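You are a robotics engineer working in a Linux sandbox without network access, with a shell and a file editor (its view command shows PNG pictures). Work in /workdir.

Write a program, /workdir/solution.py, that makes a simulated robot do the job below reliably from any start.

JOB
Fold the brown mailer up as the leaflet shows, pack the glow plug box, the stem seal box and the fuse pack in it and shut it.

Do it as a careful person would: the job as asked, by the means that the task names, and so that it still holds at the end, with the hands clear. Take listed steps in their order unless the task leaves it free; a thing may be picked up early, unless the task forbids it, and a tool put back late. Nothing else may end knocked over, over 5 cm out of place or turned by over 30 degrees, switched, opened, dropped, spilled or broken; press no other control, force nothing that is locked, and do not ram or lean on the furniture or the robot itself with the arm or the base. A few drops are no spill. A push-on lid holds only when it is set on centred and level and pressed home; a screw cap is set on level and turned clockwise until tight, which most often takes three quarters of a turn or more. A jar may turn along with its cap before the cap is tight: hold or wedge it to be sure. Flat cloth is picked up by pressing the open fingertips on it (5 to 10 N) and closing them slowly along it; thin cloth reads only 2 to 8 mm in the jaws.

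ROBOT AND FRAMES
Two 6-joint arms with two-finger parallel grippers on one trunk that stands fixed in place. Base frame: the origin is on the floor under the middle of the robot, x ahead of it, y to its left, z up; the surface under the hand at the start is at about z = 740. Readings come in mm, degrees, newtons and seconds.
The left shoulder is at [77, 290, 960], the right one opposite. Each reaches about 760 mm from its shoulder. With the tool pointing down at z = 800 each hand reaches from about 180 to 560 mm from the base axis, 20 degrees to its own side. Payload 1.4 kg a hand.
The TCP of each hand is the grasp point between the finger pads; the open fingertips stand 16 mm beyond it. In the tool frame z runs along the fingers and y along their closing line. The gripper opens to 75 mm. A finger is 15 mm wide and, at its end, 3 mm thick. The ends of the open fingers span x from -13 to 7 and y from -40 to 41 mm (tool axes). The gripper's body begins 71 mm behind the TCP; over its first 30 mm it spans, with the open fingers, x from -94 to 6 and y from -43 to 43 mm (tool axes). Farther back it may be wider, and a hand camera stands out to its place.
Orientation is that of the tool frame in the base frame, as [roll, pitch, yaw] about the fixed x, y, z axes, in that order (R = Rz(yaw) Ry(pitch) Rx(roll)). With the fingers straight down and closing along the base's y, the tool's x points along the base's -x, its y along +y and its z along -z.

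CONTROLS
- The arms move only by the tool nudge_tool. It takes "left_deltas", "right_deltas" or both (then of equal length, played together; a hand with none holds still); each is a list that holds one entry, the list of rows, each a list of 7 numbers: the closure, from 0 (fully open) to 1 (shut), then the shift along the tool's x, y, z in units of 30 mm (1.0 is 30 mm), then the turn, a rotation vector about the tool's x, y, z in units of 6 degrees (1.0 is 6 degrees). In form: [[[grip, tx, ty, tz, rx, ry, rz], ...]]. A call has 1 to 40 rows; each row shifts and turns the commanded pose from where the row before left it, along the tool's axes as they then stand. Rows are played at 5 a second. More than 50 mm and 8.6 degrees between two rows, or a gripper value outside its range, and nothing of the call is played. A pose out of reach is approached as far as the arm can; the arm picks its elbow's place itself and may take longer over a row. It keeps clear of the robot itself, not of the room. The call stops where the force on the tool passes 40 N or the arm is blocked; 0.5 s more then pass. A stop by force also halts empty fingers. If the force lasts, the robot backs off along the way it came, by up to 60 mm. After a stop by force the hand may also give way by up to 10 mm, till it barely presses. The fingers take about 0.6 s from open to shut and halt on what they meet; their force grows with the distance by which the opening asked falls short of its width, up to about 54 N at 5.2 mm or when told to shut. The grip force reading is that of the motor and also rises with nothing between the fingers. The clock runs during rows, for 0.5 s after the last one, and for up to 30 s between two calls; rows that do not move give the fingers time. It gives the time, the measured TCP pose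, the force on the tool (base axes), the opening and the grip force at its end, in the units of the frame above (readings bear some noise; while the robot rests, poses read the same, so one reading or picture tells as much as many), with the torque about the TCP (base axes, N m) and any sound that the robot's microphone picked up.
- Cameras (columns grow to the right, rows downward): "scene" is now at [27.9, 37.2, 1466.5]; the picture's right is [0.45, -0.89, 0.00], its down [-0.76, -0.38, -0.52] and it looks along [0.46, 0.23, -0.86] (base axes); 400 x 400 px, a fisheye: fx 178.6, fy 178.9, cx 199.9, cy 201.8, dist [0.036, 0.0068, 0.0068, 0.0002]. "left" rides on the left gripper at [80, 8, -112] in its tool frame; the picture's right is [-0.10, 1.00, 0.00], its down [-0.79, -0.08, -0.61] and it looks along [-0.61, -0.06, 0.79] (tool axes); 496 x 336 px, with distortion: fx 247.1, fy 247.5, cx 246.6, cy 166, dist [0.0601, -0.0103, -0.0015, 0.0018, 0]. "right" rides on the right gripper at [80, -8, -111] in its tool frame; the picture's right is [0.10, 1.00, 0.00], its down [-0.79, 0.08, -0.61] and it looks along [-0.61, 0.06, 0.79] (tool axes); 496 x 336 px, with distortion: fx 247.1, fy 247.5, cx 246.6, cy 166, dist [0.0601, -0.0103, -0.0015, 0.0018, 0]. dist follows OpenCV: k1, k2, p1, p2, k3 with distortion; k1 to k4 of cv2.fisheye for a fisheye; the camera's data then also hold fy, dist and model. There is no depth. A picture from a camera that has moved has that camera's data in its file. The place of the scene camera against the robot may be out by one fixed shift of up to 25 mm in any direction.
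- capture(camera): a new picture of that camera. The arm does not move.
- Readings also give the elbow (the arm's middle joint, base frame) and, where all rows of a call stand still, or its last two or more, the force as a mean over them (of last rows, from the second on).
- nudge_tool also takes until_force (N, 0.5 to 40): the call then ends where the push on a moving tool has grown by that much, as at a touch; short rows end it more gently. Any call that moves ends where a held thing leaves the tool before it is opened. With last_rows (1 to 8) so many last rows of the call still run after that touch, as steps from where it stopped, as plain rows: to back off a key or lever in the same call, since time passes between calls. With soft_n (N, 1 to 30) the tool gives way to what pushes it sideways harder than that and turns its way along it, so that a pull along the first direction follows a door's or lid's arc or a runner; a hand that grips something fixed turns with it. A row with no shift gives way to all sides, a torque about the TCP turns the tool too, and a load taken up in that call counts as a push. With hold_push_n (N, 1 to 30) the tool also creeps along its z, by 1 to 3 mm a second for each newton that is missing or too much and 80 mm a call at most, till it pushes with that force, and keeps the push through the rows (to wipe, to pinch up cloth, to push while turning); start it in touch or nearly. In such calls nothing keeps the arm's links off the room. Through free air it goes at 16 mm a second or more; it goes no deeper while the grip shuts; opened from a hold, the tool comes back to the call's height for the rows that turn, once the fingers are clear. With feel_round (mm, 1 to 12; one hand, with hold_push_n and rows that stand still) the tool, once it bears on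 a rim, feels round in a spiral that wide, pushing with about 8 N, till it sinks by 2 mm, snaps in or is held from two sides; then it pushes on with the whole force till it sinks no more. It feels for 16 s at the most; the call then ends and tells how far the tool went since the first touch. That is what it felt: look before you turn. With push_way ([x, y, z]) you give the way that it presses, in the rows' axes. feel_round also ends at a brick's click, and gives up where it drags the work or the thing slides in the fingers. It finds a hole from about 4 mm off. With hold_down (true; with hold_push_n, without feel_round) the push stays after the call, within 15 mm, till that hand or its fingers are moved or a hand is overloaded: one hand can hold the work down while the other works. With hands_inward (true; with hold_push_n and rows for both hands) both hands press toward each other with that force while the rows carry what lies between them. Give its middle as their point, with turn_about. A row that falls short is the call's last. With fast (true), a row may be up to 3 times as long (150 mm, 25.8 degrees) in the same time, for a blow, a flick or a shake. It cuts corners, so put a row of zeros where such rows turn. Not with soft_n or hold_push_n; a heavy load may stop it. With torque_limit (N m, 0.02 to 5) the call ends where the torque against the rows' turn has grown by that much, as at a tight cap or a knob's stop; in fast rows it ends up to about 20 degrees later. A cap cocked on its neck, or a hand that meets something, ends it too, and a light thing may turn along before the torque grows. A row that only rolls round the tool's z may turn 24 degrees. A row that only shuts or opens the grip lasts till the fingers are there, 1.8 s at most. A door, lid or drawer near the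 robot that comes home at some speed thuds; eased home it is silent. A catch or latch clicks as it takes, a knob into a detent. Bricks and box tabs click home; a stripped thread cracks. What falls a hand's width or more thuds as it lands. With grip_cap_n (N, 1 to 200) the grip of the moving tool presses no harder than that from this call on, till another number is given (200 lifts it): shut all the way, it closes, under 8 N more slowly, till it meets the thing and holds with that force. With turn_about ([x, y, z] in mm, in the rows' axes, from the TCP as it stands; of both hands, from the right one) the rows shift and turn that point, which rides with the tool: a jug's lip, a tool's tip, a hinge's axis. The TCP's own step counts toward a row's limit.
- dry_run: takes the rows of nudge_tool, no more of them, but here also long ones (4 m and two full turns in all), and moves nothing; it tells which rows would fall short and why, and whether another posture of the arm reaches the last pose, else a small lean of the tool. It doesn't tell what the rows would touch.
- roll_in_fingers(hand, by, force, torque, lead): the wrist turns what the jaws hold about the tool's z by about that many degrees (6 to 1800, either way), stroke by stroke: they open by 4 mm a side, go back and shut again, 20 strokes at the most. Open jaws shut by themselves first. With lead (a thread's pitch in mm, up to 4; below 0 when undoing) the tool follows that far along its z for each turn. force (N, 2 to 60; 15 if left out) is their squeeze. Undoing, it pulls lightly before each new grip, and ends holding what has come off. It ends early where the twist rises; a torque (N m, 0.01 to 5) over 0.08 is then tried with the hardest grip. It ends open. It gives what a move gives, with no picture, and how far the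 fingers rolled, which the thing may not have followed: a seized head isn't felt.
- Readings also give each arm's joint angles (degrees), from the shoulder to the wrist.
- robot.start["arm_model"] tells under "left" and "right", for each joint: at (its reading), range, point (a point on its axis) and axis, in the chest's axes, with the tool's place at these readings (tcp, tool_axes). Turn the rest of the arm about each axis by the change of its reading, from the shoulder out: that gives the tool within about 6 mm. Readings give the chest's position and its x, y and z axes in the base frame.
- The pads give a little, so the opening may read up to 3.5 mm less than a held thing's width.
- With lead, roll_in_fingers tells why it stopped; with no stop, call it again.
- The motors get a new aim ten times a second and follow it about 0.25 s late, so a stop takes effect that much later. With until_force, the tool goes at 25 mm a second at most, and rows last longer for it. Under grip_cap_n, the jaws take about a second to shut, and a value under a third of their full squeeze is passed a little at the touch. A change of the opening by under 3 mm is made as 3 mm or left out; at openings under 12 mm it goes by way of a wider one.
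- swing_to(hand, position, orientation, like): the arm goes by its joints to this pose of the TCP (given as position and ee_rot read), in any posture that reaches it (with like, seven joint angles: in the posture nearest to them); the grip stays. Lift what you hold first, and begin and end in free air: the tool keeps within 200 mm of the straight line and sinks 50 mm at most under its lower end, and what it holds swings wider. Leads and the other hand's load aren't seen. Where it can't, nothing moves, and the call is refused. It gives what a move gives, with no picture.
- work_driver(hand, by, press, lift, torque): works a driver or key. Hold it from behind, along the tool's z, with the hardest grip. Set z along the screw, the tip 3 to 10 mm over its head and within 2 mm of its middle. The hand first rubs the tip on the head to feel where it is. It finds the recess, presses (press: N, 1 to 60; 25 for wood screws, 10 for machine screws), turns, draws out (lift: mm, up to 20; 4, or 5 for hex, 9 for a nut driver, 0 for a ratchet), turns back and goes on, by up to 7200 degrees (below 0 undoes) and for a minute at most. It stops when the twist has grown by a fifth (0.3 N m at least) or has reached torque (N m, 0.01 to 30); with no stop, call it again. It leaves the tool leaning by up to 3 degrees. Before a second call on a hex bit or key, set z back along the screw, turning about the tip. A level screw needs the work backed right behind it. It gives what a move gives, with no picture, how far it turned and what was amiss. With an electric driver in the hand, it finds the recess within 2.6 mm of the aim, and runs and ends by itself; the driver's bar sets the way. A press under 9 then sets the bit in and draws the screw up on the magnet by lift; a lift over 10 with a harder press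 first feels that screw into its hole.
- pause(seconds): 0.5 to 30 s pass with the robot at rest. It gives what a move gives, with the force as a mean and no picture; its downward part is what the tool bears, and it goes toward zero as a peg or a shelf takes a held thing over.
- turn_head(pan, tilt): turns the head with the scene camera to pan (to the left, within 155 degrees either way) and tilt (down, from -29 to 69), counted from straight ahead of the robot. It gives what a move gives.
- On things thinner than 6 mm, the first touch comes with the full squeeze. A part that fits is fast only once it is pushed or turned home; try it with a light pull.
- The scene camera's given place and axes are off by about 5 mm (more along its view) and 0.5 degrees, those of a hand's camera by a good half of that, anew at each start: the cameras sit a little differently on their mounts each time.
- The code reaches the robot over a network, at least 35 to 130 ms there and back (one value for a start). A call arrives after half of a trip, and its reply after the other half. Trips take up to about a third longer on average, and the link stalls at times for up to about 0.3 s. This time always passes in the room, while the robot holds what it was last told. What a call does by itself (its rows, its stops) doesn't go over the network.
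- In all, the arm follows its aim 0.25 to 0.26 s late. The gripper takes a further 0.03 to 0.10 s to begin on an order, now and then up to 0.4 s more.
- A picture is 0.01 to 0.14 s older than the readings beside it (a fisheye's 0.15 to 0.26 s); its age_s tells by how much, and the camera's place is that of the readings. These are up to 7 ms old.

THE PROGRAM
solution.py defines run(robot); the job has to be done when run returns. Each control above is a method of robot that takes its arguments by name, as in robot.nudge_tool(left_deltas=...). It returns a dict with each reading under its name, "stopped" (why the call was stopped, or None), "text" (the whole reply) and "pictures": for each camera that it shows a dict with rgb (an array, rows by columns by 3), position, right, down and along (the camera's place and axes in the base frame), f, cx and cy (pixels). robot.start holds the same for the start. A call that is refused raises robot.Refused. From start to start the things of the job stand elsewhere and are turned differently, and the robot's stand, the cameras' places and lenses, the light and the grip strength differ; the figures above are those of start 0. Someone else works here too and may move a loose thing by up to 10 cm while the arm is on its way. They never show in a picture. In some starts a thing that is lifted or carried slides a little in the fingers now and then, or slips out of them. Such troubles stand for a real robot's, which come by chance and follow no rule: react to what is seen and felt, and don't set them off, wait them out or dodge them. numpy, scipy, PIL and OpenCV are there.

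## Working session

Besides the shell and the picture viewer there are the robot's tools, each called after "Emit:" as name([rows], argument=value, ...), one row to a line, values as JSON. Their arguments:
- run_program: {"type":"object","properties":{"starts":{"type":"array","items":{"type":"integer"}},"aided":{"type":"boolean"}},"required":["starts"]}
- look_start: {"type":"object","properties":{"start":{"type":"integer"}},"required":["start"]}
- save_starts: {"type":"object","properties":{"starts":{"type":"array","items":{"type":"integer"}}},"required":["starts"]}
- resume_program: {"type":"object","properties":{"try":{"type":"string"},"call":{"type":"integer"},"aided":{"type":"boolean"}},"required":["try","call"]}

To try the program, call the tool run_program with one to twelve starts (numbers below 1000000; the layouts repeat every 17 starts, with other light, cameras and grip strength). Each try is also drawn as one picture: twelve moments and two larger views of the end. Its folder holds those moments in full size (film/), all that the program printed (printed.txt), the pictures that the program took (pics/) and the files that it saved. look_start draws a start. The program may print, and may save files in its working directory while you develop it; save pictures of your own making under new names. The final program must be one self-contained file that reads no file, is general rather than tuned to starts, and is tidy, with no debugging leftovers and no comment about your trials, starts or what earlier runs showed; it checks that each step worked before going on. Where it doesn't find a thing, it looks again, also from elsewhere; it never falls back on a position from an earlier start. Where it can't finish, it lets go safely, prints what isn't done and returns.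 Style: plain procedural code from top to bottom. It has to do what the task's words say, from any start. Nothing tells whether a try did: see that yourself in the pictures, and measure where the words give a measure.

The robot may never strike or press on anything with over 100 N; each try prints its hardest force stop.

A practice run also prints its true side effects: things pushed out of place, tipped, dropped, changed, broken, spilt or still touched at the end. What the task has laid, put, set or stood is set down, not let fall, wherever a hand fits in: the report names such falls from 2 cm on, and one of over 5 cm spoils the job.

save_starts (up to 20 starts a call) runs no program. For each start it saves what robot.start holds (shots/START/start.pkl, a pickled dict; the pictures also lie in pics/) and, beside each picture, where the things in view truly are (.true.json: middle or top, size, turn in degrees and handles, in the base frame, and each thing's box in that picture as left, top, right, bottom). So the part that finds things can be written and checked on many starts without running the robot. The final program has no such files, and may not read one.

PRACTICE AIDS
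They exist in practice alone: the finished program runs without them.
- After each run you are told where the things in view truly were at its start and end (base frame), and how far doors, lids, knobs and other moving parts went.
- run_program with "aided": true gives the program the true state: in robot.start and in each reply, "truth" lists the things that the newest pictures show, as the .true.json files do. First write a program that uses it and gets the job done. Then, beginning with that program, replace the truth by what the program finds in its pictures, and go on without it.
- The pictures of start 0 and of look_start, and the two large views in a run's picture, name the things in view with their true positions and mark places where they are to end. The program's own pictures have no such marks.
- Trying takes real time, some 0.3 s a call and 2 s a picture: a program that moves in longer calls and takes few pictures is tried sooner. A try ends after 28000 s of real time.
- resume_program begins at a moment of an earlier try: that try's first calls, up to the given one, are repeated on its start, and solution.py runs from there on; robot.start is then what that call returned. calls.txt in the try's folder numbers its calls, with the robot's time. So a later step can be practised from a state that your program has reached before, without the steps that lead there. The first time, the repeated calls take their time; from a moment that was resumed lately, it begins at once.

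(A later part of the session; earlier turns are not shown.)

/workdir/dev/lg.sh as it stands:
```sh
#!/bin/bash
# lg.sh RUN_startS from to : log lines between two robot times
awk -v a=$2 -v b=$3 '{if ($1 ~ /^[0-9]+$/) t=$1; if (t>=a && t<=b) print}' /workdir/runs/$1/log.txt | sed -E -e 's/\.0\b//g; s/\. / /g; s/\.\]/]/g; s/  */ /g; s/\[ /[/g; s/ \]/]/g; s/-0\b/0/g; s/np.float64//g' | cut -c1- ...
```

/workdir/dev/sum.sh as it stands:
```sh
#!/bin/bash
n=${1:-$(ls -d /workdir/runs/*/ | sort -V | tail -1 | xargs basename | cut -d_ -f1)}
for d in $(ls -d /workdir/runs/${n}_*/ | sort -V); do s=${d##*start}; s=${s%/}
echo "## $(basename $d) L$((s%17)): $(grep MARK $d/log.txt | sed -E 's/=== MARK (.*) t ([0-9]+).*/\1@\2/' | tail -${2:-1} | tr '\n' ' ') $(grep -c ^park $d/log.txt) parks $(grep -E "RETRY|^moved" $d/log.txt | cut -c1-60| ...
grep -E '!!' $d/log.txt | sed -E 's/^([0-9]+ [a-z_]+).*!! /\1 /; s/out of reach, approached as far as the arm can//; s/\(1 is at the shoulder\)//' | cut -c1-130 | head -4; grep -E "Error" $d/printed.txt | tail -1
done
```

Emit:
run_program(starts=[1718,1719,1720,1722,1723,1724,1727,1728], aided=true)

```text
start 1718: the program ran to its end; ended at 573 s after 444 calls; force stops 0; side effects: none; picture: runs/061_start1718/film.png
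truly, at the start (base frame, mm): brown mailer middle [351.0, 146.0, 741.0], turned -94.0 degrees; glow plug box middle [550.0, 467.0, 748.0], turned 105.0 degrees; brown mailer inside top [355.0, 146.0, 743.0], turned -94.0 degrees; stem seal box middle [529.0, -115.0, 748.0], turned 175.0 degrees; fuse pack middle [372.0, -223.0, 748.0], turned -124.0 degrees; brown mailer right inner wall middle [335.0, -72.0, 741.0], turned to 0.0 degrees (shut 90.0, open 0.0); brown mailer left outer wall middle [362.0, 286.0, 741.0], turned to 0.0 degrees (shut 90.0, open 0.0); brown mailer right wall top middle [338.0, -33.0, 741.0], turned to 0.0 degrees (shut 90.0, open 0.0); brown mailer right front ear middle [246.0, 26.0, 741.0], turned to -0.0 degrees (shut 90.0, open 0.0); brown mailer right outer wall middle [341.0, 6.0, 741.0], turned to -0.0 degrees (shut 90.0, open 0.0); brown mailer left back ear middle [457.0, 266.0, 741.0], turned to 0.0 degrees (shut 90.0, open 0.0); brown mailer left wall top middle [365.0, 325.0, 741.0], turned to 0.0 degrees (shut 90.0, open 0.0); brown mailer left front ear middle [264.0, 280.0, 741.0], turned to -0.0 degrees (shut 90.0, open 0.0); brown mailer back wall middle [449.0, 139.0, 741.0], turned to -0.0 degrees (shut 90.0, open 0.0); brown mailer left inner wall middle [368.0, 365.0, 741.0], turned to 0.0 degrees (shut 90.0, open 0.0); brown mailer front wall middle [254.0, 153.0, 741.0], turned to 0.0 degrees (shut 90.0, open 0.0)
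truly, at the end (base frame, mm): brown mailer middle [351.0, 146.0, 741.0], turned -94.0 degrees; glow plug box middle [496.0, 410.0, 748.0], turned -29.0 degrees; brown mailer inside top [355.0, 146.0, 743.0], turned -94.0 degrees; stem seal box middle [658.0, -379.0, 748.0], turned -179.0 degrees; fuse pack middle [525.0, -380.0, 748.0], turned 150.0 degrees; brown mailer left inner wall middle [368.0, 365.0, 741.0], turned to 0.0 degrees (shut 90.0, open 0.0); brown mailer left front ear middle [264.0, 280.0, 741.0], turned to -0.0 degrees (shut 90.0, open 0.0); brown mailer left outer wall middle [362.0, 286.0, 741.0], turned to 0.0 degrees (shut 90.0, open 0.0); brown mailer left back ear middle [457.0, 266.0, 741.0], turned to 0.0 degrees (shut 90.0, open 0.0); brown mailer front wall middle [254.0, 153.0, 741.0], turned to 0.0 degrees (shut 90.0, open 0.0)
truly, parts that move: brown mailer right inner wall turns from 90 (shut) to 0 (open) degrees: 0 at the start, 0 to 0 on the way, 0 at the end; brown mailer left outer wall turns from 90 (shut) to 0 (open) degrees: 0 at the start, 0 to 0 on the way, 0 at the end; brown mailer right wall top turns from 90 (shut) to 0 (open) degrees: 0 at the start, 0 to 0 on the way, 0 at the end; brown mailer right front ear turns from 90 (shut) to 0 (open) degrees: -0 at the start, -0 to -0 on the way, -0 at the end; brown mailer right outer wall turns from 90 (shut) to 0 (open) degrees: -0 at the start, -0 to -0 on the way, -0 at the end; brown mailer left back ear turns from 90 (shut) to 0 (open) degrees: 0 at the start, 0 to 0 on the way, 0 at the end; brown mailer left wall top turns from 90 (shut) to 0 (open) degrees: 0 at the start, 0 to 0 on the way, 0 at the end; brown mailer left front ear turns from 90 (shut) to 0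 (open) degrees: -0 at the start, -0 to -0 on the way, -0 at the end

start 1719: the program ran to its end; ended at 1094 s after 581 calls; force stops 0; side effects: none; picture: runs/061_start1719/film.png
truly, at the start (base frame, mm): brown mailer middle [395.0, 63.0, 741.0], turned -83.0 degrees; glow plug box middle [376.0, 465.0, 748.0], turned 153.0 degrees; brown mailer inside top [399.0, 63.0, 743.0], turned -83.0 degrees; stem seal box middle [296.0, -296.0, 748.0], turned -100.0 degrees; fuse pack middle [577.0, -160.0, 748.0], turned 160.0 degrees; brown mailer right front ear middle [314.0, -75.0, 741.0], turned to -0.0 degrees (shut 90.0, open 0.0); brown mailer right outer wall middle [411.0, -76.0, 741.0], turned to -0.0 degrees (shut 90.0, open 0.0); brown mailer right wall top middle [416.0, -116.0, 741.0], turned to 0.0 degrees (shut 90.0, open 0.0); brown mailer right inner wall middle [420.0, -155.0, 741.0], turned to 0.0 degrees (shut 90.0, open 0.0); brown mailer front wall middle [298.0, 51.0, 741.0], turned to 0.0 degrees (shut 90.0, open 0.0); brown mailer left front ear middle [284.0, 178.0, 741.0], turned to -0.0 degrees (shut 90.0, open 0.0); brown mailer right back ear middle [506.0, -53.0, 741.0], turned to 0.0 degrees (shut 90.0, open 0.0); brown mailer left outer wall middle [378.0, 202.0, 741.0], turned to 0.0 degrees (shut 90.0, open 0.0); brown mailer left wall top middle [374.0, 241.0, 741.0], turned to 0.0 degrees (shut 90.0, open 0.0); brown mailer left inner wall middle [369.0, 280.0, 741.0], turned to 0.0 degrees (shut 90.0, open 0.0); brown mailer back wall middle [492.0, 74.0, 741.0], turned to -0.0 degrees (shut 90.0, open 0.0)
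truly, at the end (base frame, mm): brown mailer middle [428.0, 178.0, 741.0], turned -100.0 degrees; glow plug box middle [405.0, 180.0, 768.0], turned 77.0 degrees; brown mailer inside top [432.0, 177.0, 743.0], turned -100.0 degrees; brown mailer left lid wing middle [475.0, 291.0, 863.0], turned to -1.0 degrees (shut 90.0, open 0.0); brown mailer left front ear middle [413.0, 283.0, 777.0], turned to 89.6 degrees (shut 90.0, open 0.0); brown mailer left wall top middle [446.0, 276.0, 814.0], turned to 93.1 degrees (shut 90.0, open 0.0); brown mailer tuck flap middle [386.0, 186.0, 903.0], turned to 67.6 degrees (shut 90.0, open 0.0); brown mailer left outer wall middle [447.0, 280.0, 778.0], turned to 89.6 degrees (shut 90.0, open 0.0); brown mailer left inner wall middle [445.0, 273.0, 778.0], turned to 86.3 degrees (shut 90.0, open 0.0); brown mailer front wall middle [367.0, 189.0, 778.0], turned to 89.4 degrees (shut 90.0, open 0.0); brown mailer lid middle [453.0, 173.0, 863.0], turned to 35.4 degrees (shut 90.0, open 0.0); brown mailer back wall middle [488.0, 167.0, 778.0], turned to 90.7 degrees (shut 90.0, open 0.0)
truly, parts that move: brown mailer right front ear turns from 90 (shut) to 0 (open) degrees: -0 at the start, -3.8 to 45.8 on the way, 6.1 at the end; brown mailer right outer wall turns from 90 (shut) to 0 (open) degrees: -0 at the start, -0 to 90.4 on the way, 89.6 at the end; brown mailer right wall top turns from 90 (shut) to 0 (open) degrees: 0 at the start, 0 to 93.6 on the way, 93.6 at the end; brown mailer right inner wall turns from 90 (shut) to 0 (open) degrees: 0 at the start, 0 to 100.4 on the way, 85.8 at the end; brown mailer front wall turns from 90 (shut) to 0 (open) degrees: 0 at the start, -0.1 to 125.1 on the way, 89.4 at the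 end; brown mailer left front ear turns from 90 (shut) to 0 (open) degrees: -0 at the start, -0 to 165.5 on the way, 89.6 at the end; brown mailer right back ear turns from 90 (shut) to 0 (open) degrees: 0 at the start, 0 to 172 on the way, 89.6 at the end; brown mailer left outer wall turns from 90 (shut) to 0 (open) degrees: 0 at the start, -1 to 90.3 on the way, 89.6 at the end

start 1720: the program ran to its end; ended at 657 s after 396 calls; force stops 1, the hardest at 46 N; side effects: none; picture: runs/061_start1720/film.png
truly, at the start (base frame, mm): brown mailer middle [396.0, 10.0, 741.0], turned 49.0 degrees; glow plug box middle [449.0, 433.0, 748.0], turned -152.0 degrees; brown mailer inside top [393.0, 13.0, 743.0], turned 49.0 degrees; stem seal box middle [400.0, -398.0, 748.0], turned -130.0 degrees; fuse pack middle [609.0, -204.0, 748.0], turned -109.0 degrees; brown mailer back wall middle [322.0, 74.0, 741.0], turned to -0.0 degrees (shut 90.0, open 0.0); brown mailer lid middle [249.0, 137.0, 741.0], turned to -0.0 degrees (shut 90.0, open 0.0); brown mailer left front ear middle [386.0, -149.0, 741.0], turned to -0.0 degrees (shut 90.0, open 0.0); brown mailer right lid wing middle [327.0, 228.0, 741.0], turned to 0.0 degrees (shut 90.0, open 0.0); brown mailer right back ear middle [406.0, 170.0, 741.0], turned to 0.0 degrees (shut 90.0, open 0.0); brown mailer left wall top middle [279.0, -126.0, 741.0], turned to 0.0 degrees (shut 90.0, open 0.0); brown mailer left inner wall middle [253.0, -156.0, 741.0], turned to 0.0 degrees (shut 90.0, open 0.0); brown mailer left outer wall middle [305.0, -96.0, 741.0], turned to 0.0 degrees (shut 90.0, open 0.0); brown mailer tuck flap middle [178.0, 198.0, 741.0], turned to -0.0 degrees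 (shut 90.0, open 0.0); brown mailer left lid wing middle [171.0, 47.0, 741.0], turned to 0.0 degrees (shut 90.0, open 0.0); brown mailer left back ear middle [240.0, -23.0, 741.0], turned to 0.0 degrees (shut 90.0, open 0.0)
truly, at the end (base frame, mm): brown mailer middle [470.0, -4.0, 742.0], turned -80.0 degrees; glow plug box middle [449.0, 433.0, 748.0], turned -152.0 degrees; brown mailer inside top [473.0, -4.0, 743.0], turned -80.0 degrees; stem seal box middle [457.0, -453.0, 748.0], turned 179.0 degrees; fuse pack middle [586.0, -457.0, 748.0], turned 179.0 degrees; brown mailer left inner wall middle [432.0, 212.0, 742.0], turned to 0.0 degrees (shut 90.0, open 0.0); brown mailer left wall top middle [439.0, 173.0, 742.0], turned to -0.0 degrees (shut 90.0, open 0.0); brown mailer right front ear middle [395.0, -141.0, 759.0], turned to 39.2 degrees (shut 90.0, open 0.0)
truly, parts that move: brown mailer back wall turns from 90 (shut) to 0 (open) degrees: -0 at the start, -0.2 to 132.5 on the way, 71.1 at the end; brown mailer lid turns from 90 (shut) to 0 (open) degrees: -0 at the start, -0 to 0.1 on the way, 0 at the end; brown mailer left front ear turns from 90 (shut) to 0 (open) degrees: -0 at the start, -0 to 0.9 on the way, 0.9 at the end; brown mailer right lid wing turns from 90 (shut) to 0 (open) degrees: 0 at the start, 0 to 0.1 on the way, 0.1 at the end; brown mailer right back ear turns from 90 (shut) to 0 (open) degrees: 0 at the start, 0 to 44.7 on the way, 11.4 at the end; brown mailer left wall top turns from 90 (shut) to 0 (open) degrees: 0 at the start, -0.1 to 1.2 on the way, -0 at the end; brown mailer left inner wall turns from 90 (shut) to 0 (open) degrees: 0 at the start, 0 to 0.8 on the way, 0 at the end; brown mailer left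 outer wall turns from 90 (shut) to 0 (open) degrees: 0 at the start, -1 to 0 on the way, 0 at the end

start 1722: the program ran to its end; ended at 1117 s after 614 calls; force stops 0; side effects: none; picture: runs/061_start1722/film.png
truly, at the start (base frame, mm): brown mailer middle [423.0, -171.0, 741.0], turned -32.0 degrees; glow plug box middle [373.0, 376.0, 748.0], turned 1.0 degrees; brown mailer inside top [425.0, -168.0, 743.0], turned -32.0 degrees; stem seal box middle [334.0, -398.0, 748.0], turned 159.0 degrees; fuse pack middle [448.0, -514.0, 748.0], turned 59.0 degrees; brown mailer left back ear middle [366.0, -22.0, 741.0], turned to 0.0 degrees (shut 90.0, open 0.0); brown mailer left inner wall middle [237.0, -56.0, 741.0], turned to 0.0 degrees (shut 90.0, open 0.0); brown mailer left wall top middle [270.0, -77.0, 741.0], turned to 0.0 degrees (shut 90.0, open 0.0); brown mailer left outer wall middle [304.0, -98.0, 741.0], turned to 0.0 degrees (shut 90.0, open 0.0); brown mailer left lid wing middle [424.0, 57.0, 741.0], turned to 0.0 degrees (shut 90.0, open 0.0); brown mailer left front ear middle [264.0, -186.0, 741.0], turned to -0.0 degrees (shut 90.0, open 0.0); brown mailer front wall middle [372.0, -254.0, 741.0], turned to 0.0 degrees (shut 90.0, open 0.0); brown mailer back wall middle [475.0, -88.0, 741.0], turned to -0.0 degrees (shut 90.0, open 0.0); brown mailer lid middle [526.0, -6.0, 741.0], turned to -0.0 degrees (shut 90.0, open 0.0); brown mailer right front ear middle [481.0, -321.0, 741.0], turned to -0.0 degrees (shut 90.0, open 0.0); brown mailer tuck flap middle [575.0, 73.0, 741.0], turned to -0.0 degrees (shut 90.0, open 0.0)
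truly, at the end (base frame, mm): brown mailer middle [346.0, 37.0, 741.0], turned -56.0 degrees; glow plug box middle [343.0, 34.0, 768.0], turned -59.0 degrees; brown mailer inside top [350.0, 39.0, 743.0], turned -56.0 degrees; stem seal box middle [332.0, 65.0, 751.0], turned -147.0 degrees; fuse pack middle [367.0, 7.0, 751.0], turned 33.0 degrees; brown mailer left lid wing middle [320.0, 162.0, 872.0], turned to 4.7 degrees (shut 90.0, open 0.0); brown mailer left wall top middle [291.0, 120.0, 814.0], turned to 91.4 degrees (shut 90.0, open 0.0); brown mailer left outer wall middle [289.0, 123.0, 778.0], turned to 89.6 degrees (shut 90.0, open 0.0); brown mailer tuck flap middle [377.0, 57.0, 964.0], turned to -14.0 degrees (shut 90.0, open 0.0)
truly, parts that move: brown mailer left back ear turns from 90 (shut) to 0 (open) degrees: 0 at the start, -0.2 to 157.8 on the way, 89.5 at the end; brown mailer left inner wall turns from 90 (shut) to 0 (open) degrees: 0 at the start, 0 to 111.6 on the way, 87.9 at the end; brown mailer left wall top turns from 90 (shut) to 0 (open) degrees: 0 at the start, -0.1 to 99.7 on the way, 91.4 at the end; brown mailer left outer wall turns from 90 (shut) to 0 (open) degrees: 0 at the start, -0.9 to 90.3 on the way, 89.6 at the end; brown mailer left lid wing turns from 90 (shut) to 0 (open) degrees: 0 at the start, -1.1 to 16.5 on the way, 4.7 at the end; brown mailer left front ear turns from 90 (shut) to 0 (open) degrees: -0 at the start, -0 to 165.4 on the way, 89.5 at the end; brown mailer front wall turns from 90 (shut) to 0 (open) degrees: 0 at the start, 0 to 126.1 on the way, 89.5 at the end; brown mailer back wall turns from 90 (shut) to 0 (open) degrees: -0 at the start, -0 to 132.7 on the way, 88.9 at the end

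start 1723: the program ran to its end; ended at 1094 s after 601 calls; force stops 0; side effects: none; picture: runs/061_start1723/film.png
truly, at the start (base frame, mm): brown mailer middle [364.0, -122.0, 741.0], turned -83.0 degrees; glow plug box middle [528.0, 219.0, 748.0], turned 97.0 degrees; brown mailer inside top [368.0, -121.0, 743.0], turned -83.0 degrees; stem seal box middle [613.0, -378.0, 748.0], turned 62.0 degrees; fuse pack middle [425.0, -463.0, 748.0], turned 177.0 degrees; brown mailer left front ear middle [252.0, -7.0, 741.0], turned to -0.0 degrees (shut 90.0, open 0.0); brown mailer left wall top middle [342.0, 57.0, 741.0], turned to 0.0 degrees (shut 90.0, open 0.0); brown mailer left outer wall middle [347.0, 17.0, 741.0], turned to 0.0 degrees (shut 90.0, open 0.0); brown mailer left inner wall middle [337.0, 96.0, 741.0], turned to 0.0 degrees (shut 90.0, open 0.0); brown mailer right front ear middle [283.0, -260.0, 741.0], turned to 0.0 degrees (shut 90.0, open 0.0); brown mailer right outer wall middle [381.0, -261.0, 741.0], turned to 0.0 degrees (shut 90.0, open 0.0); brown mailer front wall middle [267.0, -134.0, 741.0], turned to 0.0 degrees (shut 90.0, open 0.0); brown mailer left back ear middle [444.0, 17.0, 741.0], turned to 0.0 degrees (shut 90.0, open 0.0); brown mailer right wall top middle [386.0, -300.0, 741.0], turned to 0.0 degrees (shut 90.0, open 0.0); brown mailer right inner wall middle [390.0, -339.0, 741.0], turned to 0.0 degrees (shut 90.0, open 0.0); brown mailer right back ear middle [475.0, -237.0, 741.0], turned to 0.0 degrees (shut 90.0, open 0.0)
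truly, at the end (base frame, mm): glow plug box middle [409.0, -20.0, 768.0], turned 82.0 degrees; brown mailer left lid wing middle [412.0, 124.0, 847.0], turned to -11.4 degrees (shut 90.0, open 0.0)
truly, parts that move: brown mailer left front ear turns from 90 (shut) to 0 (open) degrees: -0 at the start, -0 to 165.9 on the way, 89.5 at the end; brown mailer left wall top turns from 90 (shut) to 0 (open) degrees: 0 at the start, -0.1 to 99.6 on the way, 91.2 at the end; brown mailer left outer wall turns from 90 (shut) to 0 (open) degrees: 0 at the start, -0.9 to 90.3 on the way, 89.6 at the end; brown mailer left inner wall turns from 90 (shut) to 0 (open) degrees: 0 at the start, 0 to 112.2 on the way, 85.3 at the end; brown mailer right front ear turns from 90 (shut) to 0 (open) degrees: 0 at the start, -3.5 to 165.8 on the way, 89.8 at the end; brown mailer right outer wall turns from 90 (shut) to 0 (open) degrees: 0 at the start, 0 to 90.3 on the way, 89.6 at the end; brown mailer front wall turns from 90 (shut) to 0 (open) degrees: 0 at the start, 0 to 128.6 on the way, 89.5 at the end; brown mailer left back ear turns from 90 (shut) to 0 (open) degrees: 0 at the start, 0 to 161 on the way, 89.5 at the end

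start 1724: the program ran to its end; ended at 1181 s after 632 calls; force stops 0; side effects: none; picture: runs/061_start1724/film.png
truly, at the start (base frame, mm): brown mailer middle [347.0, 171.0, 741.0], turned -99.0 degrees; glow plug box middle [288.0, 499.0, 748.0], turned -134.0 degrees; brown mailer inside top [351.0, 171.0, 743.0], turned -99.0 degrees; stem seal box middle [424.0, -156.0, 748.0], turned 95.0 degrees; fuse pack middle [237.0, -204.0, 748.0], turned -105.0 degrees; brown mailer right inner wall middle [311.0, -45.0, 741.0], turned to 0.0 degrees (shut 90.0, open 0.0); brown mailer left outer wall middle [370.0, 309.0, 741.0], turned to 0.0 degrees (shut 90.0, open 0.0); brown mailer right wall top middle [317.0, -6.0, 741.0], turned to 0.0 degrees (shut 90.0, open 0.0); brown mailer left wall top middle [377.0, 349.0, 741.0], turned to 0.0 degrees (shut 90.0, open 0.0); brown mailer right outer wall middle [324.0, 33.0, 741.0], turned to -0.0 degrees (shut 90.0, open 0.0); brown mailer left front ear middle [273.0, 313.0, 741.0], turned to -0.0 degrees (shut 90.0, open 0.0); brown mailer left back ear middle [463.0, 281.0, 741.0], turned to 0.0 degrees (shut 90.0, open 0.0); brown mailer left inner wall middle [383.0, 387.0, 741.0], turned to 0.0 degrees (shut 90.0, open 0.0); brown mailer right front ear middle [231.0, 61.0, 741.0], turned to -0.0 degrees (shut 90.0, open 0.0); brown mailer front wall middle [251.0, 187.0, 741.0], turned to 0.0 degrees (shut 90.0, open 0.0); brown mailer back wall middle [444.0, 155.0, 741.0], turned to -0.0 degrees (shut 90.0, open 0.0)
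truly, at the end (base frame, mm): glow plug box middle [426.0, 19.0, 768.0], turned 90.0 degrees
truly, parts that move: brown mailer right inner wall turns from 90 (shut) to 0 (open) degrees: 0 at the start, 0 to 108.9 on the way, 88.1 at the end; brown mailer left outer wall turns from 90 (shut) to 0 (open) degrees: 0 at the start, -1.3 to 90.3 on the way, 89.6 at the end; brown mailer right wall top turns from 90 (shut) to 0 (open) degrees: 0 at the start, 0 to 91.4 on the way, 91.2 at the end; brown mailer left wall top turns from 90 (shut) to 0 (open) degrees: 0 at the start, -0.1 to 98 on the way, 91.1 at the end; brown mailer right outer wall turns from 90 (shut) to 0 (open) degrees: -0 at the start, -0 to 90.3 on the way, 89.6 at the end; brown mailer left front ear turns from 90 (shut) to 0 (open) degrees: -0 at the start, -0 to 166.4 on the way, 89.5 at the end; brown mailer left back ear turns from 90 (shut) to 0 (open) degrees: 0 at the start, -0.4 to 161.3 on the way, 89.6 at the end; brown mailer left inner wall turns from 90 (shut) to 0 (open) degrees: 0 at the start, 0 to 111.2 on the way, 88.4 at the end

start 1727: the program ran to its end; ended at 939 s after 505 calls; force stops 4, the hardest at 45 N; side effects: none; picture: runs/061_start1727/film.png
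truly, at the start (base frame, mm): brown mailer middle [370.0, -74.0, 741.0], turned 48.0 degrees; glow plug box middle [315.0, 425.0, 748.0], turned 154.0 degrees; brown mailer inside top [367.0, -71.0, 743.0], turned 48.0 degrees; stem seal box middle [257.0, -388.0, 748.0], turned 24.0 degrees; fuse pack middle [392.0, -339.0, 748.0], turned -46.0 degrees; brown mailer right back ear middle [384.0, 85.0, 741.0], turned to 0.0 degrees (shut 90.0, open 0.0); brown mailer right lid wing middle [306.0, 145.0, 741.0], turned to 0.0 degrees (shut 90.0, open 0.0); brown mailer back wall middle [297.0, -8.0, 741.0], turned to -0.0 degrees (shut 90.0, open 0.0); brown mailer lid middle [226.0, 56.0, 741.0], turned to -0.0 degrees (shut 90.0, open 0.0); brown mailer left front ear middle [356.0, -234.0, 741.0], turned to -0.0 degrees (shut 90.0, open 0.0); brown mailer right outer wall middle [464.0, 30.0, 741.0], turned to -0.0 degrees (shut 90.0, open 0.0); brown mailer left outer wall middle [276.0, -178.0, 741.0], turned to 0.0 degrees (shut 90.0, open 0.0); brown mailer left wall top middle [249.0, -207.0, 741.0], turned to 0.0 degrees (shut 90.0, open 0.0); brown mailer right wall top middle [491.0, 59.0, 741.0], turned to 0.0 degrees (shut 90.0, open 0.0); brown mailer left inner wall middle [223.0, -237.0, 741.0], turned to 0.0 degrees (shut 90.0, open 0.0); brown mailer tuck flap middle [157.0, 119.0, 741.0], turned to -0.0 degrees (shut 90.0, open 0.0)
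truly, at the end (base frame, mm): brown mailer middle [457.0, 120.0, 741.0], turned -91.0 degrees; glow plug box middle [315.0, 425.0, 748.0], turned 154.0 degrees; brown mailer inside top [461.0, 120.0, 743.0], turned -91.0 degrees; stem seal box middle [356.0, -461.0, 748.0], turned 1.0 degrees; fuse pack middle [478.0, -460.0, 748.0], turned 0.0 degrees; brown mailer left inner wall middle [459.0, 236.0, 824.0], turned to 37.3 degrees (shut 90.0, open 0.0); brown mailer left front ear middle [424.0, 221.0, 777.0], turned to 89.0 degrees (shut 90.0, open 0.0); brown mailer front wall middle [394.0, 121.0, 778.0], turned to 88.4 degrees (shut 90.0, open 0.0); brown mailer lid middle [520.0, 119.0, 874.0], turned to 0.1 degrees (shut 90.0, open 0.0); brown mailer left lid wing middle [522.0, 238.0, 875.0], turned to -0.2 degrees (shut 90.0, open 0.0); brown mailer left wall top middle [460.0, 268.0, 802.0], turned to 59.2 degrees (shut 90.0, open 0.0); brown mailer left back ear middle [493.0, 221.0, 777.0], turned to 86.4 degrees (shut 90.0, open 0.0); brown mailer left outer wall middle [459.0, 246.0, 770.0], turned to 51.2 degrees (shut 90.0, open 0.0); brown mailer tuck flap middle [521.0, 119.0, 967.0], turned to 0.0 degrees (shut 90.0, open 0.0); brown mailer back wall middle [519.0, 119.0, 778.0], turned to 89.3 degrees (shut 90.0, open 0.0); brown mailer right wall top middle [455.0, 20.0, 814.0], turned to 92.2 degrees (shut 90.0, open 0.0)
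truly, parts that move: brown mailer right back ear turns from 90 (shut) to 0 (open) degrees: 0 at the start, 0 to 172 on the way, 89.5 at the end; brown mailer right lid wing turns from 90 (shut) to 0 (open) degrees: 0 at the start, 0 to 0.1 on the way, 0.1 at the end; brown mailer back wall turns from 90 (shut) to 0 (open) degrees: -0 at the start, -0 to 134 on the way, 89.3 at the end; brown mailer lid turns from 90 (shut) to 0 (open) degrees: -0 at the start, -0.3 to 1.3 on the way, 0.1 at the end; brown mailer left front ear turns from 90 (shut) to 0 (open) degrees: -0 at the start, -0 to 166.3 on the way, 89 at the end; brown mailer right outer wall turns from 90 (shut) to 0 (open) degrees: -0 at the start, -0 to 90.4 on the way, 89.6 at the end; brown mailer left outer wall turns from 90 (shut) to 0 (open) degrees: 0 at the start, -1.4 to 90.6 on the way, 51.2 at the end; brown mailer left wall top turns from 90 (shut) to 0 (open) degrees: 0 at the start, -0.1 to 99.8 on the way, 59.2 at the end

start 1728: the program ran to its end; ended at 1236 s after 648 calls; force stops 0; side effects: none; picture: runs/061_start1728/film.png
truly, at the start (base frame, mm): brown mailer middle [442.0, -40.0, 741.0], turned -110.0 degrees; glow plug box middle [430.0, 303.0, 748.0], turned 161.0 degrees; brown mailer inside top [445.0, -42.0, 743.0], turned -110.0 degrees; stem seal box middle [295.0, -435.0, 748.0], turned 1.0 degrees; fuse pack middle [420.0, -378.0, 748.0], turned 25.0 degrees; brown mailer right inner wall middle [365.0, -246.0, 741.0], turned to 0.0 degrees (shut 90.0, open 0.0); brown mailer right wall top middle [379.0, -209.0, 741.0], turned to 0.0 degrees (shut 90.0, open 0.0); brown mailer right outer wall middle [393.0, -172.0, 741.0],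 turned to 0.0 degrees (shut 90.0, open 0.0); brown mailer right front ear middle [306.0, -126.0, 741.0], turned to -0.0 degrees (shut 90.0, open 0.0); brown mailer right back ear middle [488.0, -194.0, 741.0], turned to 0.0 degrees (shut 90.0, open 0.0); brown mailer front wall middle [350.0, -6.0, 741.0], turned to 0.0 degrees (shut 90.0, open 0.0); brown mailer right lid wing middle [582.0, -220.0, 741.0], turned to 0.0 degrees (shut 90.0, open 0.0); brown mailer back wall middle [534.0, -75.0, 741.0], turned to -0.0 degrees (shut 90.0, open 0.0); brown mailer left front ear middle [396.0, 113.0, 741.0], turned to -0.0 degrees (shut 90.0, open 0.0); brown mailer left inner wall middle [518.0, 165.0, 741.0], turned to 0.0 degrees (shut 90.0, open 0.0); brown mailer left wall top middle [504.0, 128.0, 741.0], turned to 0.0 degrees (shut 90.0, open 0.0)
truly, at the end (base frame, mm): glow plug box middle [422.0, 23.0, 768.0], turned 96.0 degrees
truly, parts that move: brown mailer right inner wall turns from 90 (shut) to 0 (open) degrees: 0 at the start, 0 to 112.1 on the way, 88.7 at the end; brown mailer right wall top turns from 90 (shut) to 0 (open) degrees: 0 at the start, 0 to 90.9 on the way, 90.7 at the end; brown mailer right outer wall turns from 90 (shut) to 0 (open) degrees: 0 at the start, 0 to 90.3 on the way, 89.6 at the end; brown mailer right front ear turns from 90 (shut) to 0 (open) degrees: -0 at the start, -5.8 to 48.1 on the way, 2.3 at the end; brown mailer right back ear turns from 90 (shut) to 0 (open) degrees: 0 at the start, 0 to 171.9 on the way, 89.5 at the end; brown mailer front wall turns from 90 (shut) to 0 (open) degrees: 0 at the start, 0 to 128.1 on the way, 89.3 at the end; brown mailer right lid wing turns from 90 (shut) to 0 (open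) degrees: 0 at the start, -0.5 to 105.2 on the way, 88.3 at the end; brown mailer back wall turns from 90 (shut) to 0 (open) degrees: -0 at the start, -0 to 133.4 on the way, 91.1 at the end
```

```bash
cd /workdir; dev/sum.sh 061 9; grep -h "^moment" runs/061_*/log.txt | tr '\n' ' '
```

```text
## 061_start1718 L1:  9 parks 
!!! GAVE UP the cartons could not be moved out of the way
## 061_start1719 L2: back@343 front@435 ears@596 first side@697 sides@819 packed@992 wings@1036 tucked@1064 shut@1093  2 parks moved [386.4  -1.8 -91. ] [398.4   6.2 -95. ] RETRY hold moved [404.3   4.9 -93.4] [408.3  24.9 -97.4] RETRY hold 
300 hand_over_ right hand : row 1 (row 1: the arm can't take that pose from this posture; short by 0.0 mm and 3.0 degre
649 roll_side stopped in row 16 (right hand): LEFT
972 set_down the left forearm leant on something, up to 24 N
1024 sweep_wing right hand : row 5 (row 5: joint 6 at its end ; short by 19.0 mm and 0.0 degrees)
## 061_start1720 L3: placed@391 back@482  2 parks moved [436. -80.  17.] [436. -64.  25.] moved [ 436. -140.   -3.] [ 444. -128.    5.] moved [ 436. -180.  -23.] [ 448. -168.  -13.] moved [ 396. -160.  -43.] [ 420. -172.  -31.] moved [ 356. -120.  -63.] [ 376. -136.  -53.] moved [356. -80. -83.] [ 368. -100.  -73.] moved [ 356.  -40. -103.] [368. -56. -93.] RETRY peel RETRY peel RETRY peel RETRY peel RETRY peel 
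518 pinch_lift stopped in row 5 (right hand): the force on the tool passed its limit at 46 N (the readings are from after the stop
!!! GAVE UP the front wall could not be lifted
## 061_start1722 L5: back@389 front@482 ears@643 first side@746 sides@830 packed@1015 wings@1059 tucked@1087 shut@1117  2 parks moved [ 356. -120.  -63.] [ 368. -132.  -55.] moved [336. -80. -83.] [348. -96. -75.] 
781 seat_tabs stopped in row 8 (left hand): LEFT
990 set_down the left forearm leant on something, up to 20 N
## 061_start1723 L6: back@370 front@464 ears@626 first side@720 sides@803 packed@988 wings@1033 tucked@1061 shut@1093  2 parks 
753 seat_tabs stopped in row 7 (left hand): LEFT
964 set_down the left forearm leant on something, up to 28 N stopped in row 7 (left hand): the arm was blocked (hand on something 
965 bear_down the left forearm leant on something, up to 4 N
966 bear_down the left forearm leant on something, up to 5 N
## 061_start1724 L7: back@395 front@489 ears@651 first side@749 sides@872 packed@1076 wings@1121 tucked@1149 shut@1180  2 parks RETRY hold moved [387.   -1.  -94.1] [407.   15.  -96.1] RETRY hold 
705 roll_side stopped in row 16 (right hand): LEFT
711 seat_tabs stopped in row 8 (right hand): LEFT
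824 seat_tabs stopped in row 6 (left hand): LEFT
937 pick_up right hand : row 17 (row 17: joint 6 at its end ; short by 3.0 mm and 4.0 degrees)
## 061_start1727 L10: placed@360 back@448 front@539 ears@698 first side@805 sides@939  2 parks moved [ 436. -140.   17.] [ 432. -136.   27.] moved [ 436. -180.   -3.] [ 440. -172.    7.] moved [ 436. -200.  -23.] [ 440. -200.  -15.] moved [ 396. -180.  -43.] [ 408. -188.  -35.] moved [ 356. -140.  -63.] [ 372. -156.  -53.] moved [356. -80. -83.] [ 360. -100.  -75.] moved [389.7 -26.4 -91.4] [481.7  77.6 -25.4] 
750 roll_side stopped in row 16 (right hand): LEFT
756 seat_tabs stopped in row 8 (right hand): LEFT
772 pinch_unde stopped in row 3 (right hand): LEFT
833 roll_side stopped in row 11 (left hand): the force on the tool passed its limit at 44 N (the readings are from after the stop)
## 061_start1728 L11: back@449 front@545 ears@709 first side@816 sides@936 packed@1129 wings@1175 tucked@1204 shut@1236  3 parks moved [370.5   1.3 -88.7] [386.5   5.3 -90.7] RETRY hold moved [386.4   4.8 -90.7] [410.4  20.8 -90.7] RETRY hold 
768 seat_tabs stopped in row 8 (right hand): LEFT
892 seat_tabs stopped in row 8 (left hand): LEFT
1104 set_down the left forearm leant on something, up to 25 N
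moment [ 0.   0.1 -0.1] moment [-0.3  0.   0.3] moment [0.2 0.1 0.1] moment [ 0. -0.  0.] moment [-0.  0. -0.] moment [-0.2  0.   0.3] moment [-0.   0.1  0.1] moment [0.1 0.1 0.1] moment [0.1 0.1 0.1] moment [-0.2  0.1  0.3] moment [-0.  0. -0.] moment [-0.1  0.   0.1] moment [0.1 0.1 0.1] moment [0.  0.1 0.1] 
```

```bash
cd /workdir; dev/lg.sh 061_start1718 0 999 | grep -E "^(park|carton|held|set )" | cut -c1-150 | sed -n '7,30p'; dev/lg.sh 061_start1720 0 999 | sed -n '/MARK back/,$p' | grep -v -E "drag_s|^meas" | head -24 | cut -c1-200
```

```text
held 45.4 -2.7975406028751877
set [511.7 212.6 -2.2] 45.4 {'name': 'fuse pack', 'centre': [525, -380, 749], 'size': [76, 46, 17], 'yaw': 150, 'tilt': 0, 'foot_top_z': [740, 757]}
park stem seal box [510.1 -116.3 2] [640 -380 0] (30, 0) 58
carton stem seal box [503.1 -115.8 -5.2] 0.71 1 [529, -115, 748] 175
held 52.7 0.11085423900749444
set [499.6 352.8 2.2] 52.7 {'name': 'stem seal box', 'centre': [656, -380, 748], 'size': [85, 54, 17], 'yaw': 180, 'tilt': 0, 'foot_top_z': [740, 757]
park stem seal box [635.5 -380.1 2.5] [640 -380 0] (30, -6) 39
carton stem seal box [634 -381.1 0.8] 0.71 0.99 [656, -380, 748] 180
held 53.8 0.5478770127362145
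set [499.6 352.6 4.2] 53.6 {'name': 'stem seal box', 'centre': [661, -378, 748], 'size': [85, 54, 17], 'yaw': 180, 'tilt': 0, 'foot_top_z': [740, 757]
park stem seal box [637.5 -379.1 2.5] [640 -380 0] (30, -6) 38
carton stem seal box [639.5 -379.1 0] 0.71 0.99 [661, -379, 748] 180
held 53.6 1.0888424842612707
set [500 352.6 4.9] 53.6 {'name': 'stem seal box', 'centre': [661, -378, 749], 'size': [85, 54, 17], 'yaw': 180, 'tilt': 0, 'foot_top_z': [740, 757]}
park stem seal box [637.5 -378.4 2.5] [640 -380 0] (30, -6) 38
carton stem seal box [639 -378.4 0.8] 0.71 0.99 [661, -378, 748] 180
held 53.8 0.849984994257305
set [500.7 352.4 4.9] 53.8 {'name': 'stem seal box', 'centre': [661, -378, 749], 'size': [85, 54, 17], 'yaw': 180, 'tilt': 0, 'foot_top_z': [740, 757]
park stem seal box [637.8 -379 1.5] [640 -380 0] (30, -6) 38
carton stem seal box [639.8 -377.5 0.8] 0.71 0.99 [661, -379, 748] 180
held 53.6 1.0307350519147107
set [501 352.2 5] 53.6 {'name': 'stem seal box', 'centre': [661, -379, 748], 'size': [85, 54, 17], 'yaw': 180, 'tilt': 0, 'foot_top_z': [740, 757]}
park stem seal box [637.3 -379.3 1.8] [640 -380 0] (30, -6) 38
carton stem seal box [638.8 -379.3 0.2] 0.71 0.99 [661, -379, 748] 180
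=== MARK back t 482.1 (406,-7,-86) Rbe=11 B=74 own [407 0 -85]
502 peel_ear r[151 -99 47] e[1 -2 0] F[0 4 0] o30 l[-13 -97 45] e[-3 0 0] F[3 3 -1] o0 B=72
504 peel_ear r[151 -97 8] e[1 0 0] F[-1 1 -2] o30 l[-11 -95 10] e[-1 2 2] F[0 1 -2] o0 
505 peel_ear r[151 -97 2] e[1 0 0] F[1 1 -2] o30 l[-14 -96 1] e[-4 1 -2] F[3 2 -13] o0 F=0
509 peel_ear r[141 -98 2] e[-2 -1 1] F[-10 0 -10] o31 
edge [157 -97 -1.3] [155.3 -97.9 0.7]
513 peel_ear r[119 -98 43] e[-3 -1 0] F[-8 -4 -6] o31 box(459,-5,-81) Rfe=46
514 peel_ear r[155 -96 50] e[-2 1 -4] F[1 -4 1] o30 Rfe=19
517 pinch_lift r[159 -117 12] e[2 -5 -4] F[-3 2 -3] o24 Rfe=18
518 pinch_lift r[151 -114 13] e[30 -2 -10] F[1 2 -1] o24 box(459,-4,-80) Rfe=17 !! stopped in row 5 (right hand): the force on the tool passed its limit at 46 N (the readings are from after the stop);
519 move l[-14 -97 0] e[-4 0 -3] F[3 -2 -18] o0 
521 pinch_lift r[153 -114 11] e[2 -1 -2] F[1 2 -2] o0 Rfe=15
moment [0 0 0]
RETRY peel
523 take_flat_ r[152 -114 13] e[1 0 0] F[-4 2 -4] o30 Rfe=34
537 peel_ear r[154 -101 47] e[4 -4 -1] F[0 4 0] o30 l[-15 -98 42] e[-5 -1 -3] F[2 2 -1] o0 box(459,-3,-81) Rfe=20
538 peel_ear r[153 -101 8] e[2 -4 0] F[-1 0 -2] o30 l[-13 -96 6] e[-3 1 -2] F[1 0 -1] o0 Rfe=13
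540 peel_ear r[152 -101 3] e[2 -4 0] F[0 0 -2] o30 l[-15 -97 0] e[-5 0 -3] F[5 2 -17] o0 Rfe=6
544 peel_ear r[134 -100 3] e[-8 -3 1] F[-6 -1 -8] o30 Rfe=11
edge [157 -97 -1.2] [148.8 -100.4 0.3]
548 peel_ear r[93 -97 43] e[-22 0 -1] F[-1 0 3] o30 Rfe=76
550 peel_ear r[149 -97 51] e[-1 0 -3] F[0 -3 2] o30 Rfe=37
RETRY peel
552 take_flat_ r[149 -98 51] e[-1 -1 -3] F[0 -4 1] o30 
```

```bash
cd /workdir; dev/lg.sh 061_start1723 950 990 | cut -c1-330; grep -h "blocked" runs/061_start1723/log.txt | cut -c100-500; ls runs/061_start1723/film; sed -n '1,3p' runs/061_start1723/calls.txt | cut -c1-200; dev/lg.sh 061_start1728 1095 1115 | cut -c1-200
```

```text
950 set_down l[-387 61 42] e[0 0 -3] F[0 0 3] o42 
952 set_down l[-349 38 41] e[0 -3 -4] F[2 -5 4] o42 
953 set_down l[-314 21 42] e[-2 1 -3] F[1 -4 3] o42 
955 set_down l[-275 -1 44] e[-1 -1 -1] F[0 -3 2] o42 
957 set_down l[-238 -20 45] e[-2 1 0] F[0 0 3] o42 
958 set_down l[-238 -21 101] e[-2 0 -4] F[0 1 3] o42 
962 set_down l[4 -4 106] e[0 2 1] F[-1 -1 1] o42 
964 set_down l[28 40 69] e[24 46 31] F[-3 -4 0] o42 box(400,-3,-100 z4 t3) lid=-4 !! the left forearm leant on something, up to 28 N stopped in row 7 (left hand): the arm was blocked (hand on something outside); the commanded pose is now the measured one
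965 bear_down l[28 39 69] e[1 0 2] F[-2 -4 1] o42 box(400,-2,-100 z4 t3) !! the left forearm leant on something, up to 4 N
966 bear_down l[29 40 68] e[1 1 3] F[-2 -2 0] o42 !! the left forearm leant on something, up to 5 N
967 bear_down l[29 40 67] e[2 1 4] F[1 1 -1] o42 !! the left forearm leant on something, up to 6 N
968 bear_down l[24 33 61] e[-3 -7 0] F[0 1 -1] o42 box(400,-3,-100 z5 t4) !! the left forearm leant on something, up to 6 N
set [21.6 27.5 44.1] 41.6 {'name': 'glow plug box', 'centre': [422, -30, 792], 'size': [115, 42, 17], 'yaw': 80, 'tilt': 9, 'foot_top_z': [776, 808]}
978 set_down l[23 28 44] e[-4 -12 -1] F[0 -1 -2] o52 box(401,-3,-100 z2 t2) lid=-7 tuck=-1
980 set_down l[26 34 111] e[-1 -5 -5] F[0 -1 1] o52 box(406,-2,-101) lid=-3
983 pack l[-237 -27 132] e[-1 -6 2] F[0 -4 -1] o75 lid=-2
=== MARK packed t 988.8 (406,-2,-101) F=89 Rbe=90 Rfe=90 Ri=88 Ro=90 Rt=91 B=89 Lbe=90 Lfe=90 Li=88 Lo=90 Lt=91 own [396 3 -97]
 left forearm leant on something, up to 28 N stopped in row 7 (left hand): the arm was blocked (hand on something outside); the commanded pose is now the measured one
00_0s.png
01_76s.png
02_155s.png
03_216s.png
04_320s.png
05_464s.png
06_625s.png
07_719s.png
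08_802s.png
09_866s.png
10_988s.png
11_1094s.png
1 1.2 s turn_head
2 4.4 s nudge_tool
3 4.5 s capture
1095 set_down l[-271 3 44] e[-2 0 -1] F[1 -3 3] o42 
1097 set_down l[-238 -20 44] e[-2 1 -1] F[1 -4 4] o42 
1098 set_down l[-239 -22 103] e[-3 -1 -2] F[1 0 3] o42 
1102 set_down l[5 -6 105] e[1 0 0] F[3 4 1] o42 
1104 set_down l[6 -4 40] e[2 2 2] F[0 0 1] o42 box(417,22,-91 z3 t2) lid=-4 tuck=-1 !! the left forearm leant on something, up to 25 N
set [3.9 -7.9 20.2] 41.6 {'name': 'glow plug box', 'centre': [408, 20, 768], 'size': [115, 42, 17], 'yaw': 89, 'tilt': 0, 'foot_top_z': [760, 777]}
```

```bash
cd /workdir; dev/lg.sh 061_start1727 698 850 | cut -c1-190
```

```text
706 hold_front r[52 -79 52] e[2 -3 0] F[-1 1 -1] o50 
708 hold_front r[51 -77 52] e[1 -1 0] F[-2 1 -2] o3 box(382,0,-90) F=73
710 hold_front r[51 -56 56] e[1 6 2] F[-2 2 -1] o3 box(392,-1,-91 z1 t1) B=57 F=87
716 clamp_ears l[-77 42 88] e[-2 0 4] F[0 0 -1] o75 box(390,-1,-91 z1 t1)
718 clamp_ears l[-77 43 74] e[-2 2 -3] F[1 0 -13] o75 B=51 Lbe=84
722 clamp_ears l[-78 -9 70] e[-2 -3 -4] F[0 -2 -9] o75 box(390,-1,-90) B=92 F=88 Lbe=86
723 clamp_ears l[-77 -2 71] e[-2 -5 -6] F[2 4 -12] o74 box(393,-2,-91) B=91 F=87 Lbe=87
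724 clamp_ears l[-77 1 72] e[-2 -4 -6] F[1 6 -11] o74 B=88
725 clamp_ears l[-78 -1 70] e[-3 -7 -5] F[1 3 -13] o75 B=90 Lbe=86 Lfe=88
727 release_fr r[52 -59 54] e[2 2 0] F[0 1 0] o46 F=88
728 release_fr r[64 -59 100] e[1 2 -2] F[0 -1 2] o46 
740 fold_sides r[224 -11 29] e[-1 -3 1] F[-1 -1 3] o0 B=89 F=89 Lfe=89
746 roll_side r[88 -9 98] e[1 -1 7] F[-9 2 -9] o55 box(395,-1,-91) Rbe=91 Ri=13 Ro=90
750 roll_side r[88 -2 44] e[-1 6 7] F[-1 1 -2] o30 box(397,2,-90) Lbe=87 Lfe=90 Ri=45 !! stopped in row 16 (right hand): LEFT
752 move l[-77 2 70] e[-2 -3 -5] F[7 0 -16] o75 r[88 -2 41] e[-2 6 4] F[-4 2 -6] o29 Lbe=88 Lfe=92 Ri=48
754 seat_tabs r[84 -5 15] e[-1 3 3] F[-1 0 -4] o39 Lfe=93 Rbe=90 Ri=55
756 seat_tabs r[96 -4 15] e[-1 4 3] F[-1 1 -3] o14 box(397,3,-90) F=88 Lbe=89 Lfe=96 Ri=107 !! stopped in row 8 (right hand): LEFT
758 move l[-76 3 70] e[-1 -2 -5] F[4 4 -14] o74 r[96 -4 15] e[-1 4 3] F[1 -1 -6] o14 F=89 Lbe=90
759 seat_tabs r[98 -5 15] e[-2 3 3] F[-1 1 -7] o9 box(398,3,-90) Lbe=91 Lfe=97 Ri=112
760 seat_tabs r[98 -6 13] e[-1 2 1] F[-3 2 0] o22 Ri=103
763 seat_tabs r[100 10 18] e[0 -8 0] F[0 3 -5] o15 box(400,2,-89) Lbe=92 Lfe=95
769 pinch_unde r[102 12 15] e[2 -6 1] F[-1 3 -11] o9 box(400,3,-89) Lfe=96 Ri=110
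771 pinch_unde r[100 13 15] e[0 -5 1] F[-2 3 -13] o15 box(401,3,-89)
772 pinch_unde r[101 13 16] e[1 -5 2] F[-1 1 -2] o8 !! stopped in row 3 (right hand): LEFT
774 move l[-74 4 70] e[0 -1 -5] F[4 -2 -12] o75 r[102 14 15] e[2 -4 1] F[-4 6 -17] o8 Lfe=95
776 pinch_unde r[100 15 15] e[0 -3 2] F[-4 7 -15] o16 
777 pinch_unde r[102 16 16] e[2 -2 2] F[-3 7 -13] o9 Lfe=96
779 pinch_unde r[100 17 16] e[0 -1 2] F[-1 4 -15] o15 Ri=109
781 pinch_unde r[102 17 16] e[2 -1 2] F[-3 7 -14] o8 box(402,3,-89) B=90 F=88 Ri=107
782 pinch_unde r[100 18 15] e[0 0 1] F[-4 4 -7] o15 Ri=97 heard: click, click
786 pinch_unde r[101 18 13] e[1 0 3] F[-2 4 -20] o9 F=89 Ri=89
787 pinch_unde r[99 19 14] e[0 1 4] F[0 4 -16] o15 Ri=88
789 pinch_unde r[101 19 14] e[2 1 4] F[-2 4 -17] o9 
790 pinch_unde r[99 20 14] e[0 2 4] F[-2 4 -17] o15 
791 seat_tabs r[98 18 22] e[-1 0 -2] F[0 0 3] o30 
793 seat_tabs r[96 -23 85] e[-4 2 -1] F[2 -1 2] o30 
798 fold_sides l[-86 -2 92] e[-1 1 -6] F[0 0 2] o75 box(398,5,-91) Lbe=82 Lfe=89
measured [390.4 5.2 -91.4] {'back': 89} 73 of 83
=== MARK first side t 805.3 (398,5,-91) Lbe=82 Lfe=89 B=90 Rbe=90 Ri=88 Ro=90 Rt=92 F=89 Rfe=4 own [390 5 -91]
814 hold_front r[60 -72 53] e[2 4 1] F[-1 0 -3] o50 box(410,15,-93) F=90
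815 hold_front r[58 -73 53] e[0 3 1] F[-1 1 -2] o2 box(402,20,-91 z20 t17) F=89 lid=1
817 hold_front r[56 -58 55] e[-2 4 1] F[-2 2 -1] o2 box(405,22,-92 z2 t1)
822 scoop_side l[-278 -11 15] e[-3 -3 -1] F[-1 2 -2] o0 r[63 -63 65] e[5 -2 -4] F[3 -3 2] o2 box(396,19,-91 z13 t3)
823 scoop_side l[-227 -11 14] e[-2 -3 -2] F[3 -1 3] o0 box(397,14,-92 z12 t3) Li=4 Lo=8 Lt=5
825 scoop_side l[-223 -7 38] e[-2 1 -2] F[1 -2 3] o0 r[56 -62 54] e[-2 0 0] F[-3 2 -1] o2 box(400,22,-91) Li=8 Lo=20 Lt=8
830 roll_side l[-89 -4 99] e[-1 4 8] F[13 3 -15] o54 box(404,12,-93) F=90 Lbe=91 Lfe=91 Li=5 Lo=90 Lt=32
833 roll_side l[-67 8 91] e[22 16 54] F[6 3 -16] o52 box(409,-5,-97) F=89 Lbe=100 Lfe=101 Li=2 Lo=91 Lt=57 !! stopped in row 11 (left hand): the force on the tool passed its limit at 44 N (t
836 seat_tabs l[-66 11 81] e[19 19 69] F[4 6 -18] o36 box(411,-9,-97) Lbe=96 Lfe=97 Lo=90 Lt=97 !! stopped in row 11 (left hand): the force on the tool passed its limit at 44 N (the readings
839 seat_tabs l[-66 12 78] e[32 20 66] F[4 6 -18] o33 Lbe=95 Lfe=95 Lt=99 !! stopped in row 13 (left hand): the force on the tool passed its limit at 42 N (the readings are from after the st
845 seat_tabs l[-68 5 18] e[32 13 6] F[-7 1 -13] o0 box(410,-4,-96) B=89 Lbe=90 Lfe=90 Li=58 Lt=100
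847 seat_tabs l[-91 -5 9] e[8 3 -3] F[0 2 -2] o22 box(411,3,-96) Li=63 Lt=99
849 seat_tabs l[-95 12 12] e[5 -6 -6] F[-1 2 -2] o15 box(412,2,-96) Li=64 Lo=89 Lt=98
```

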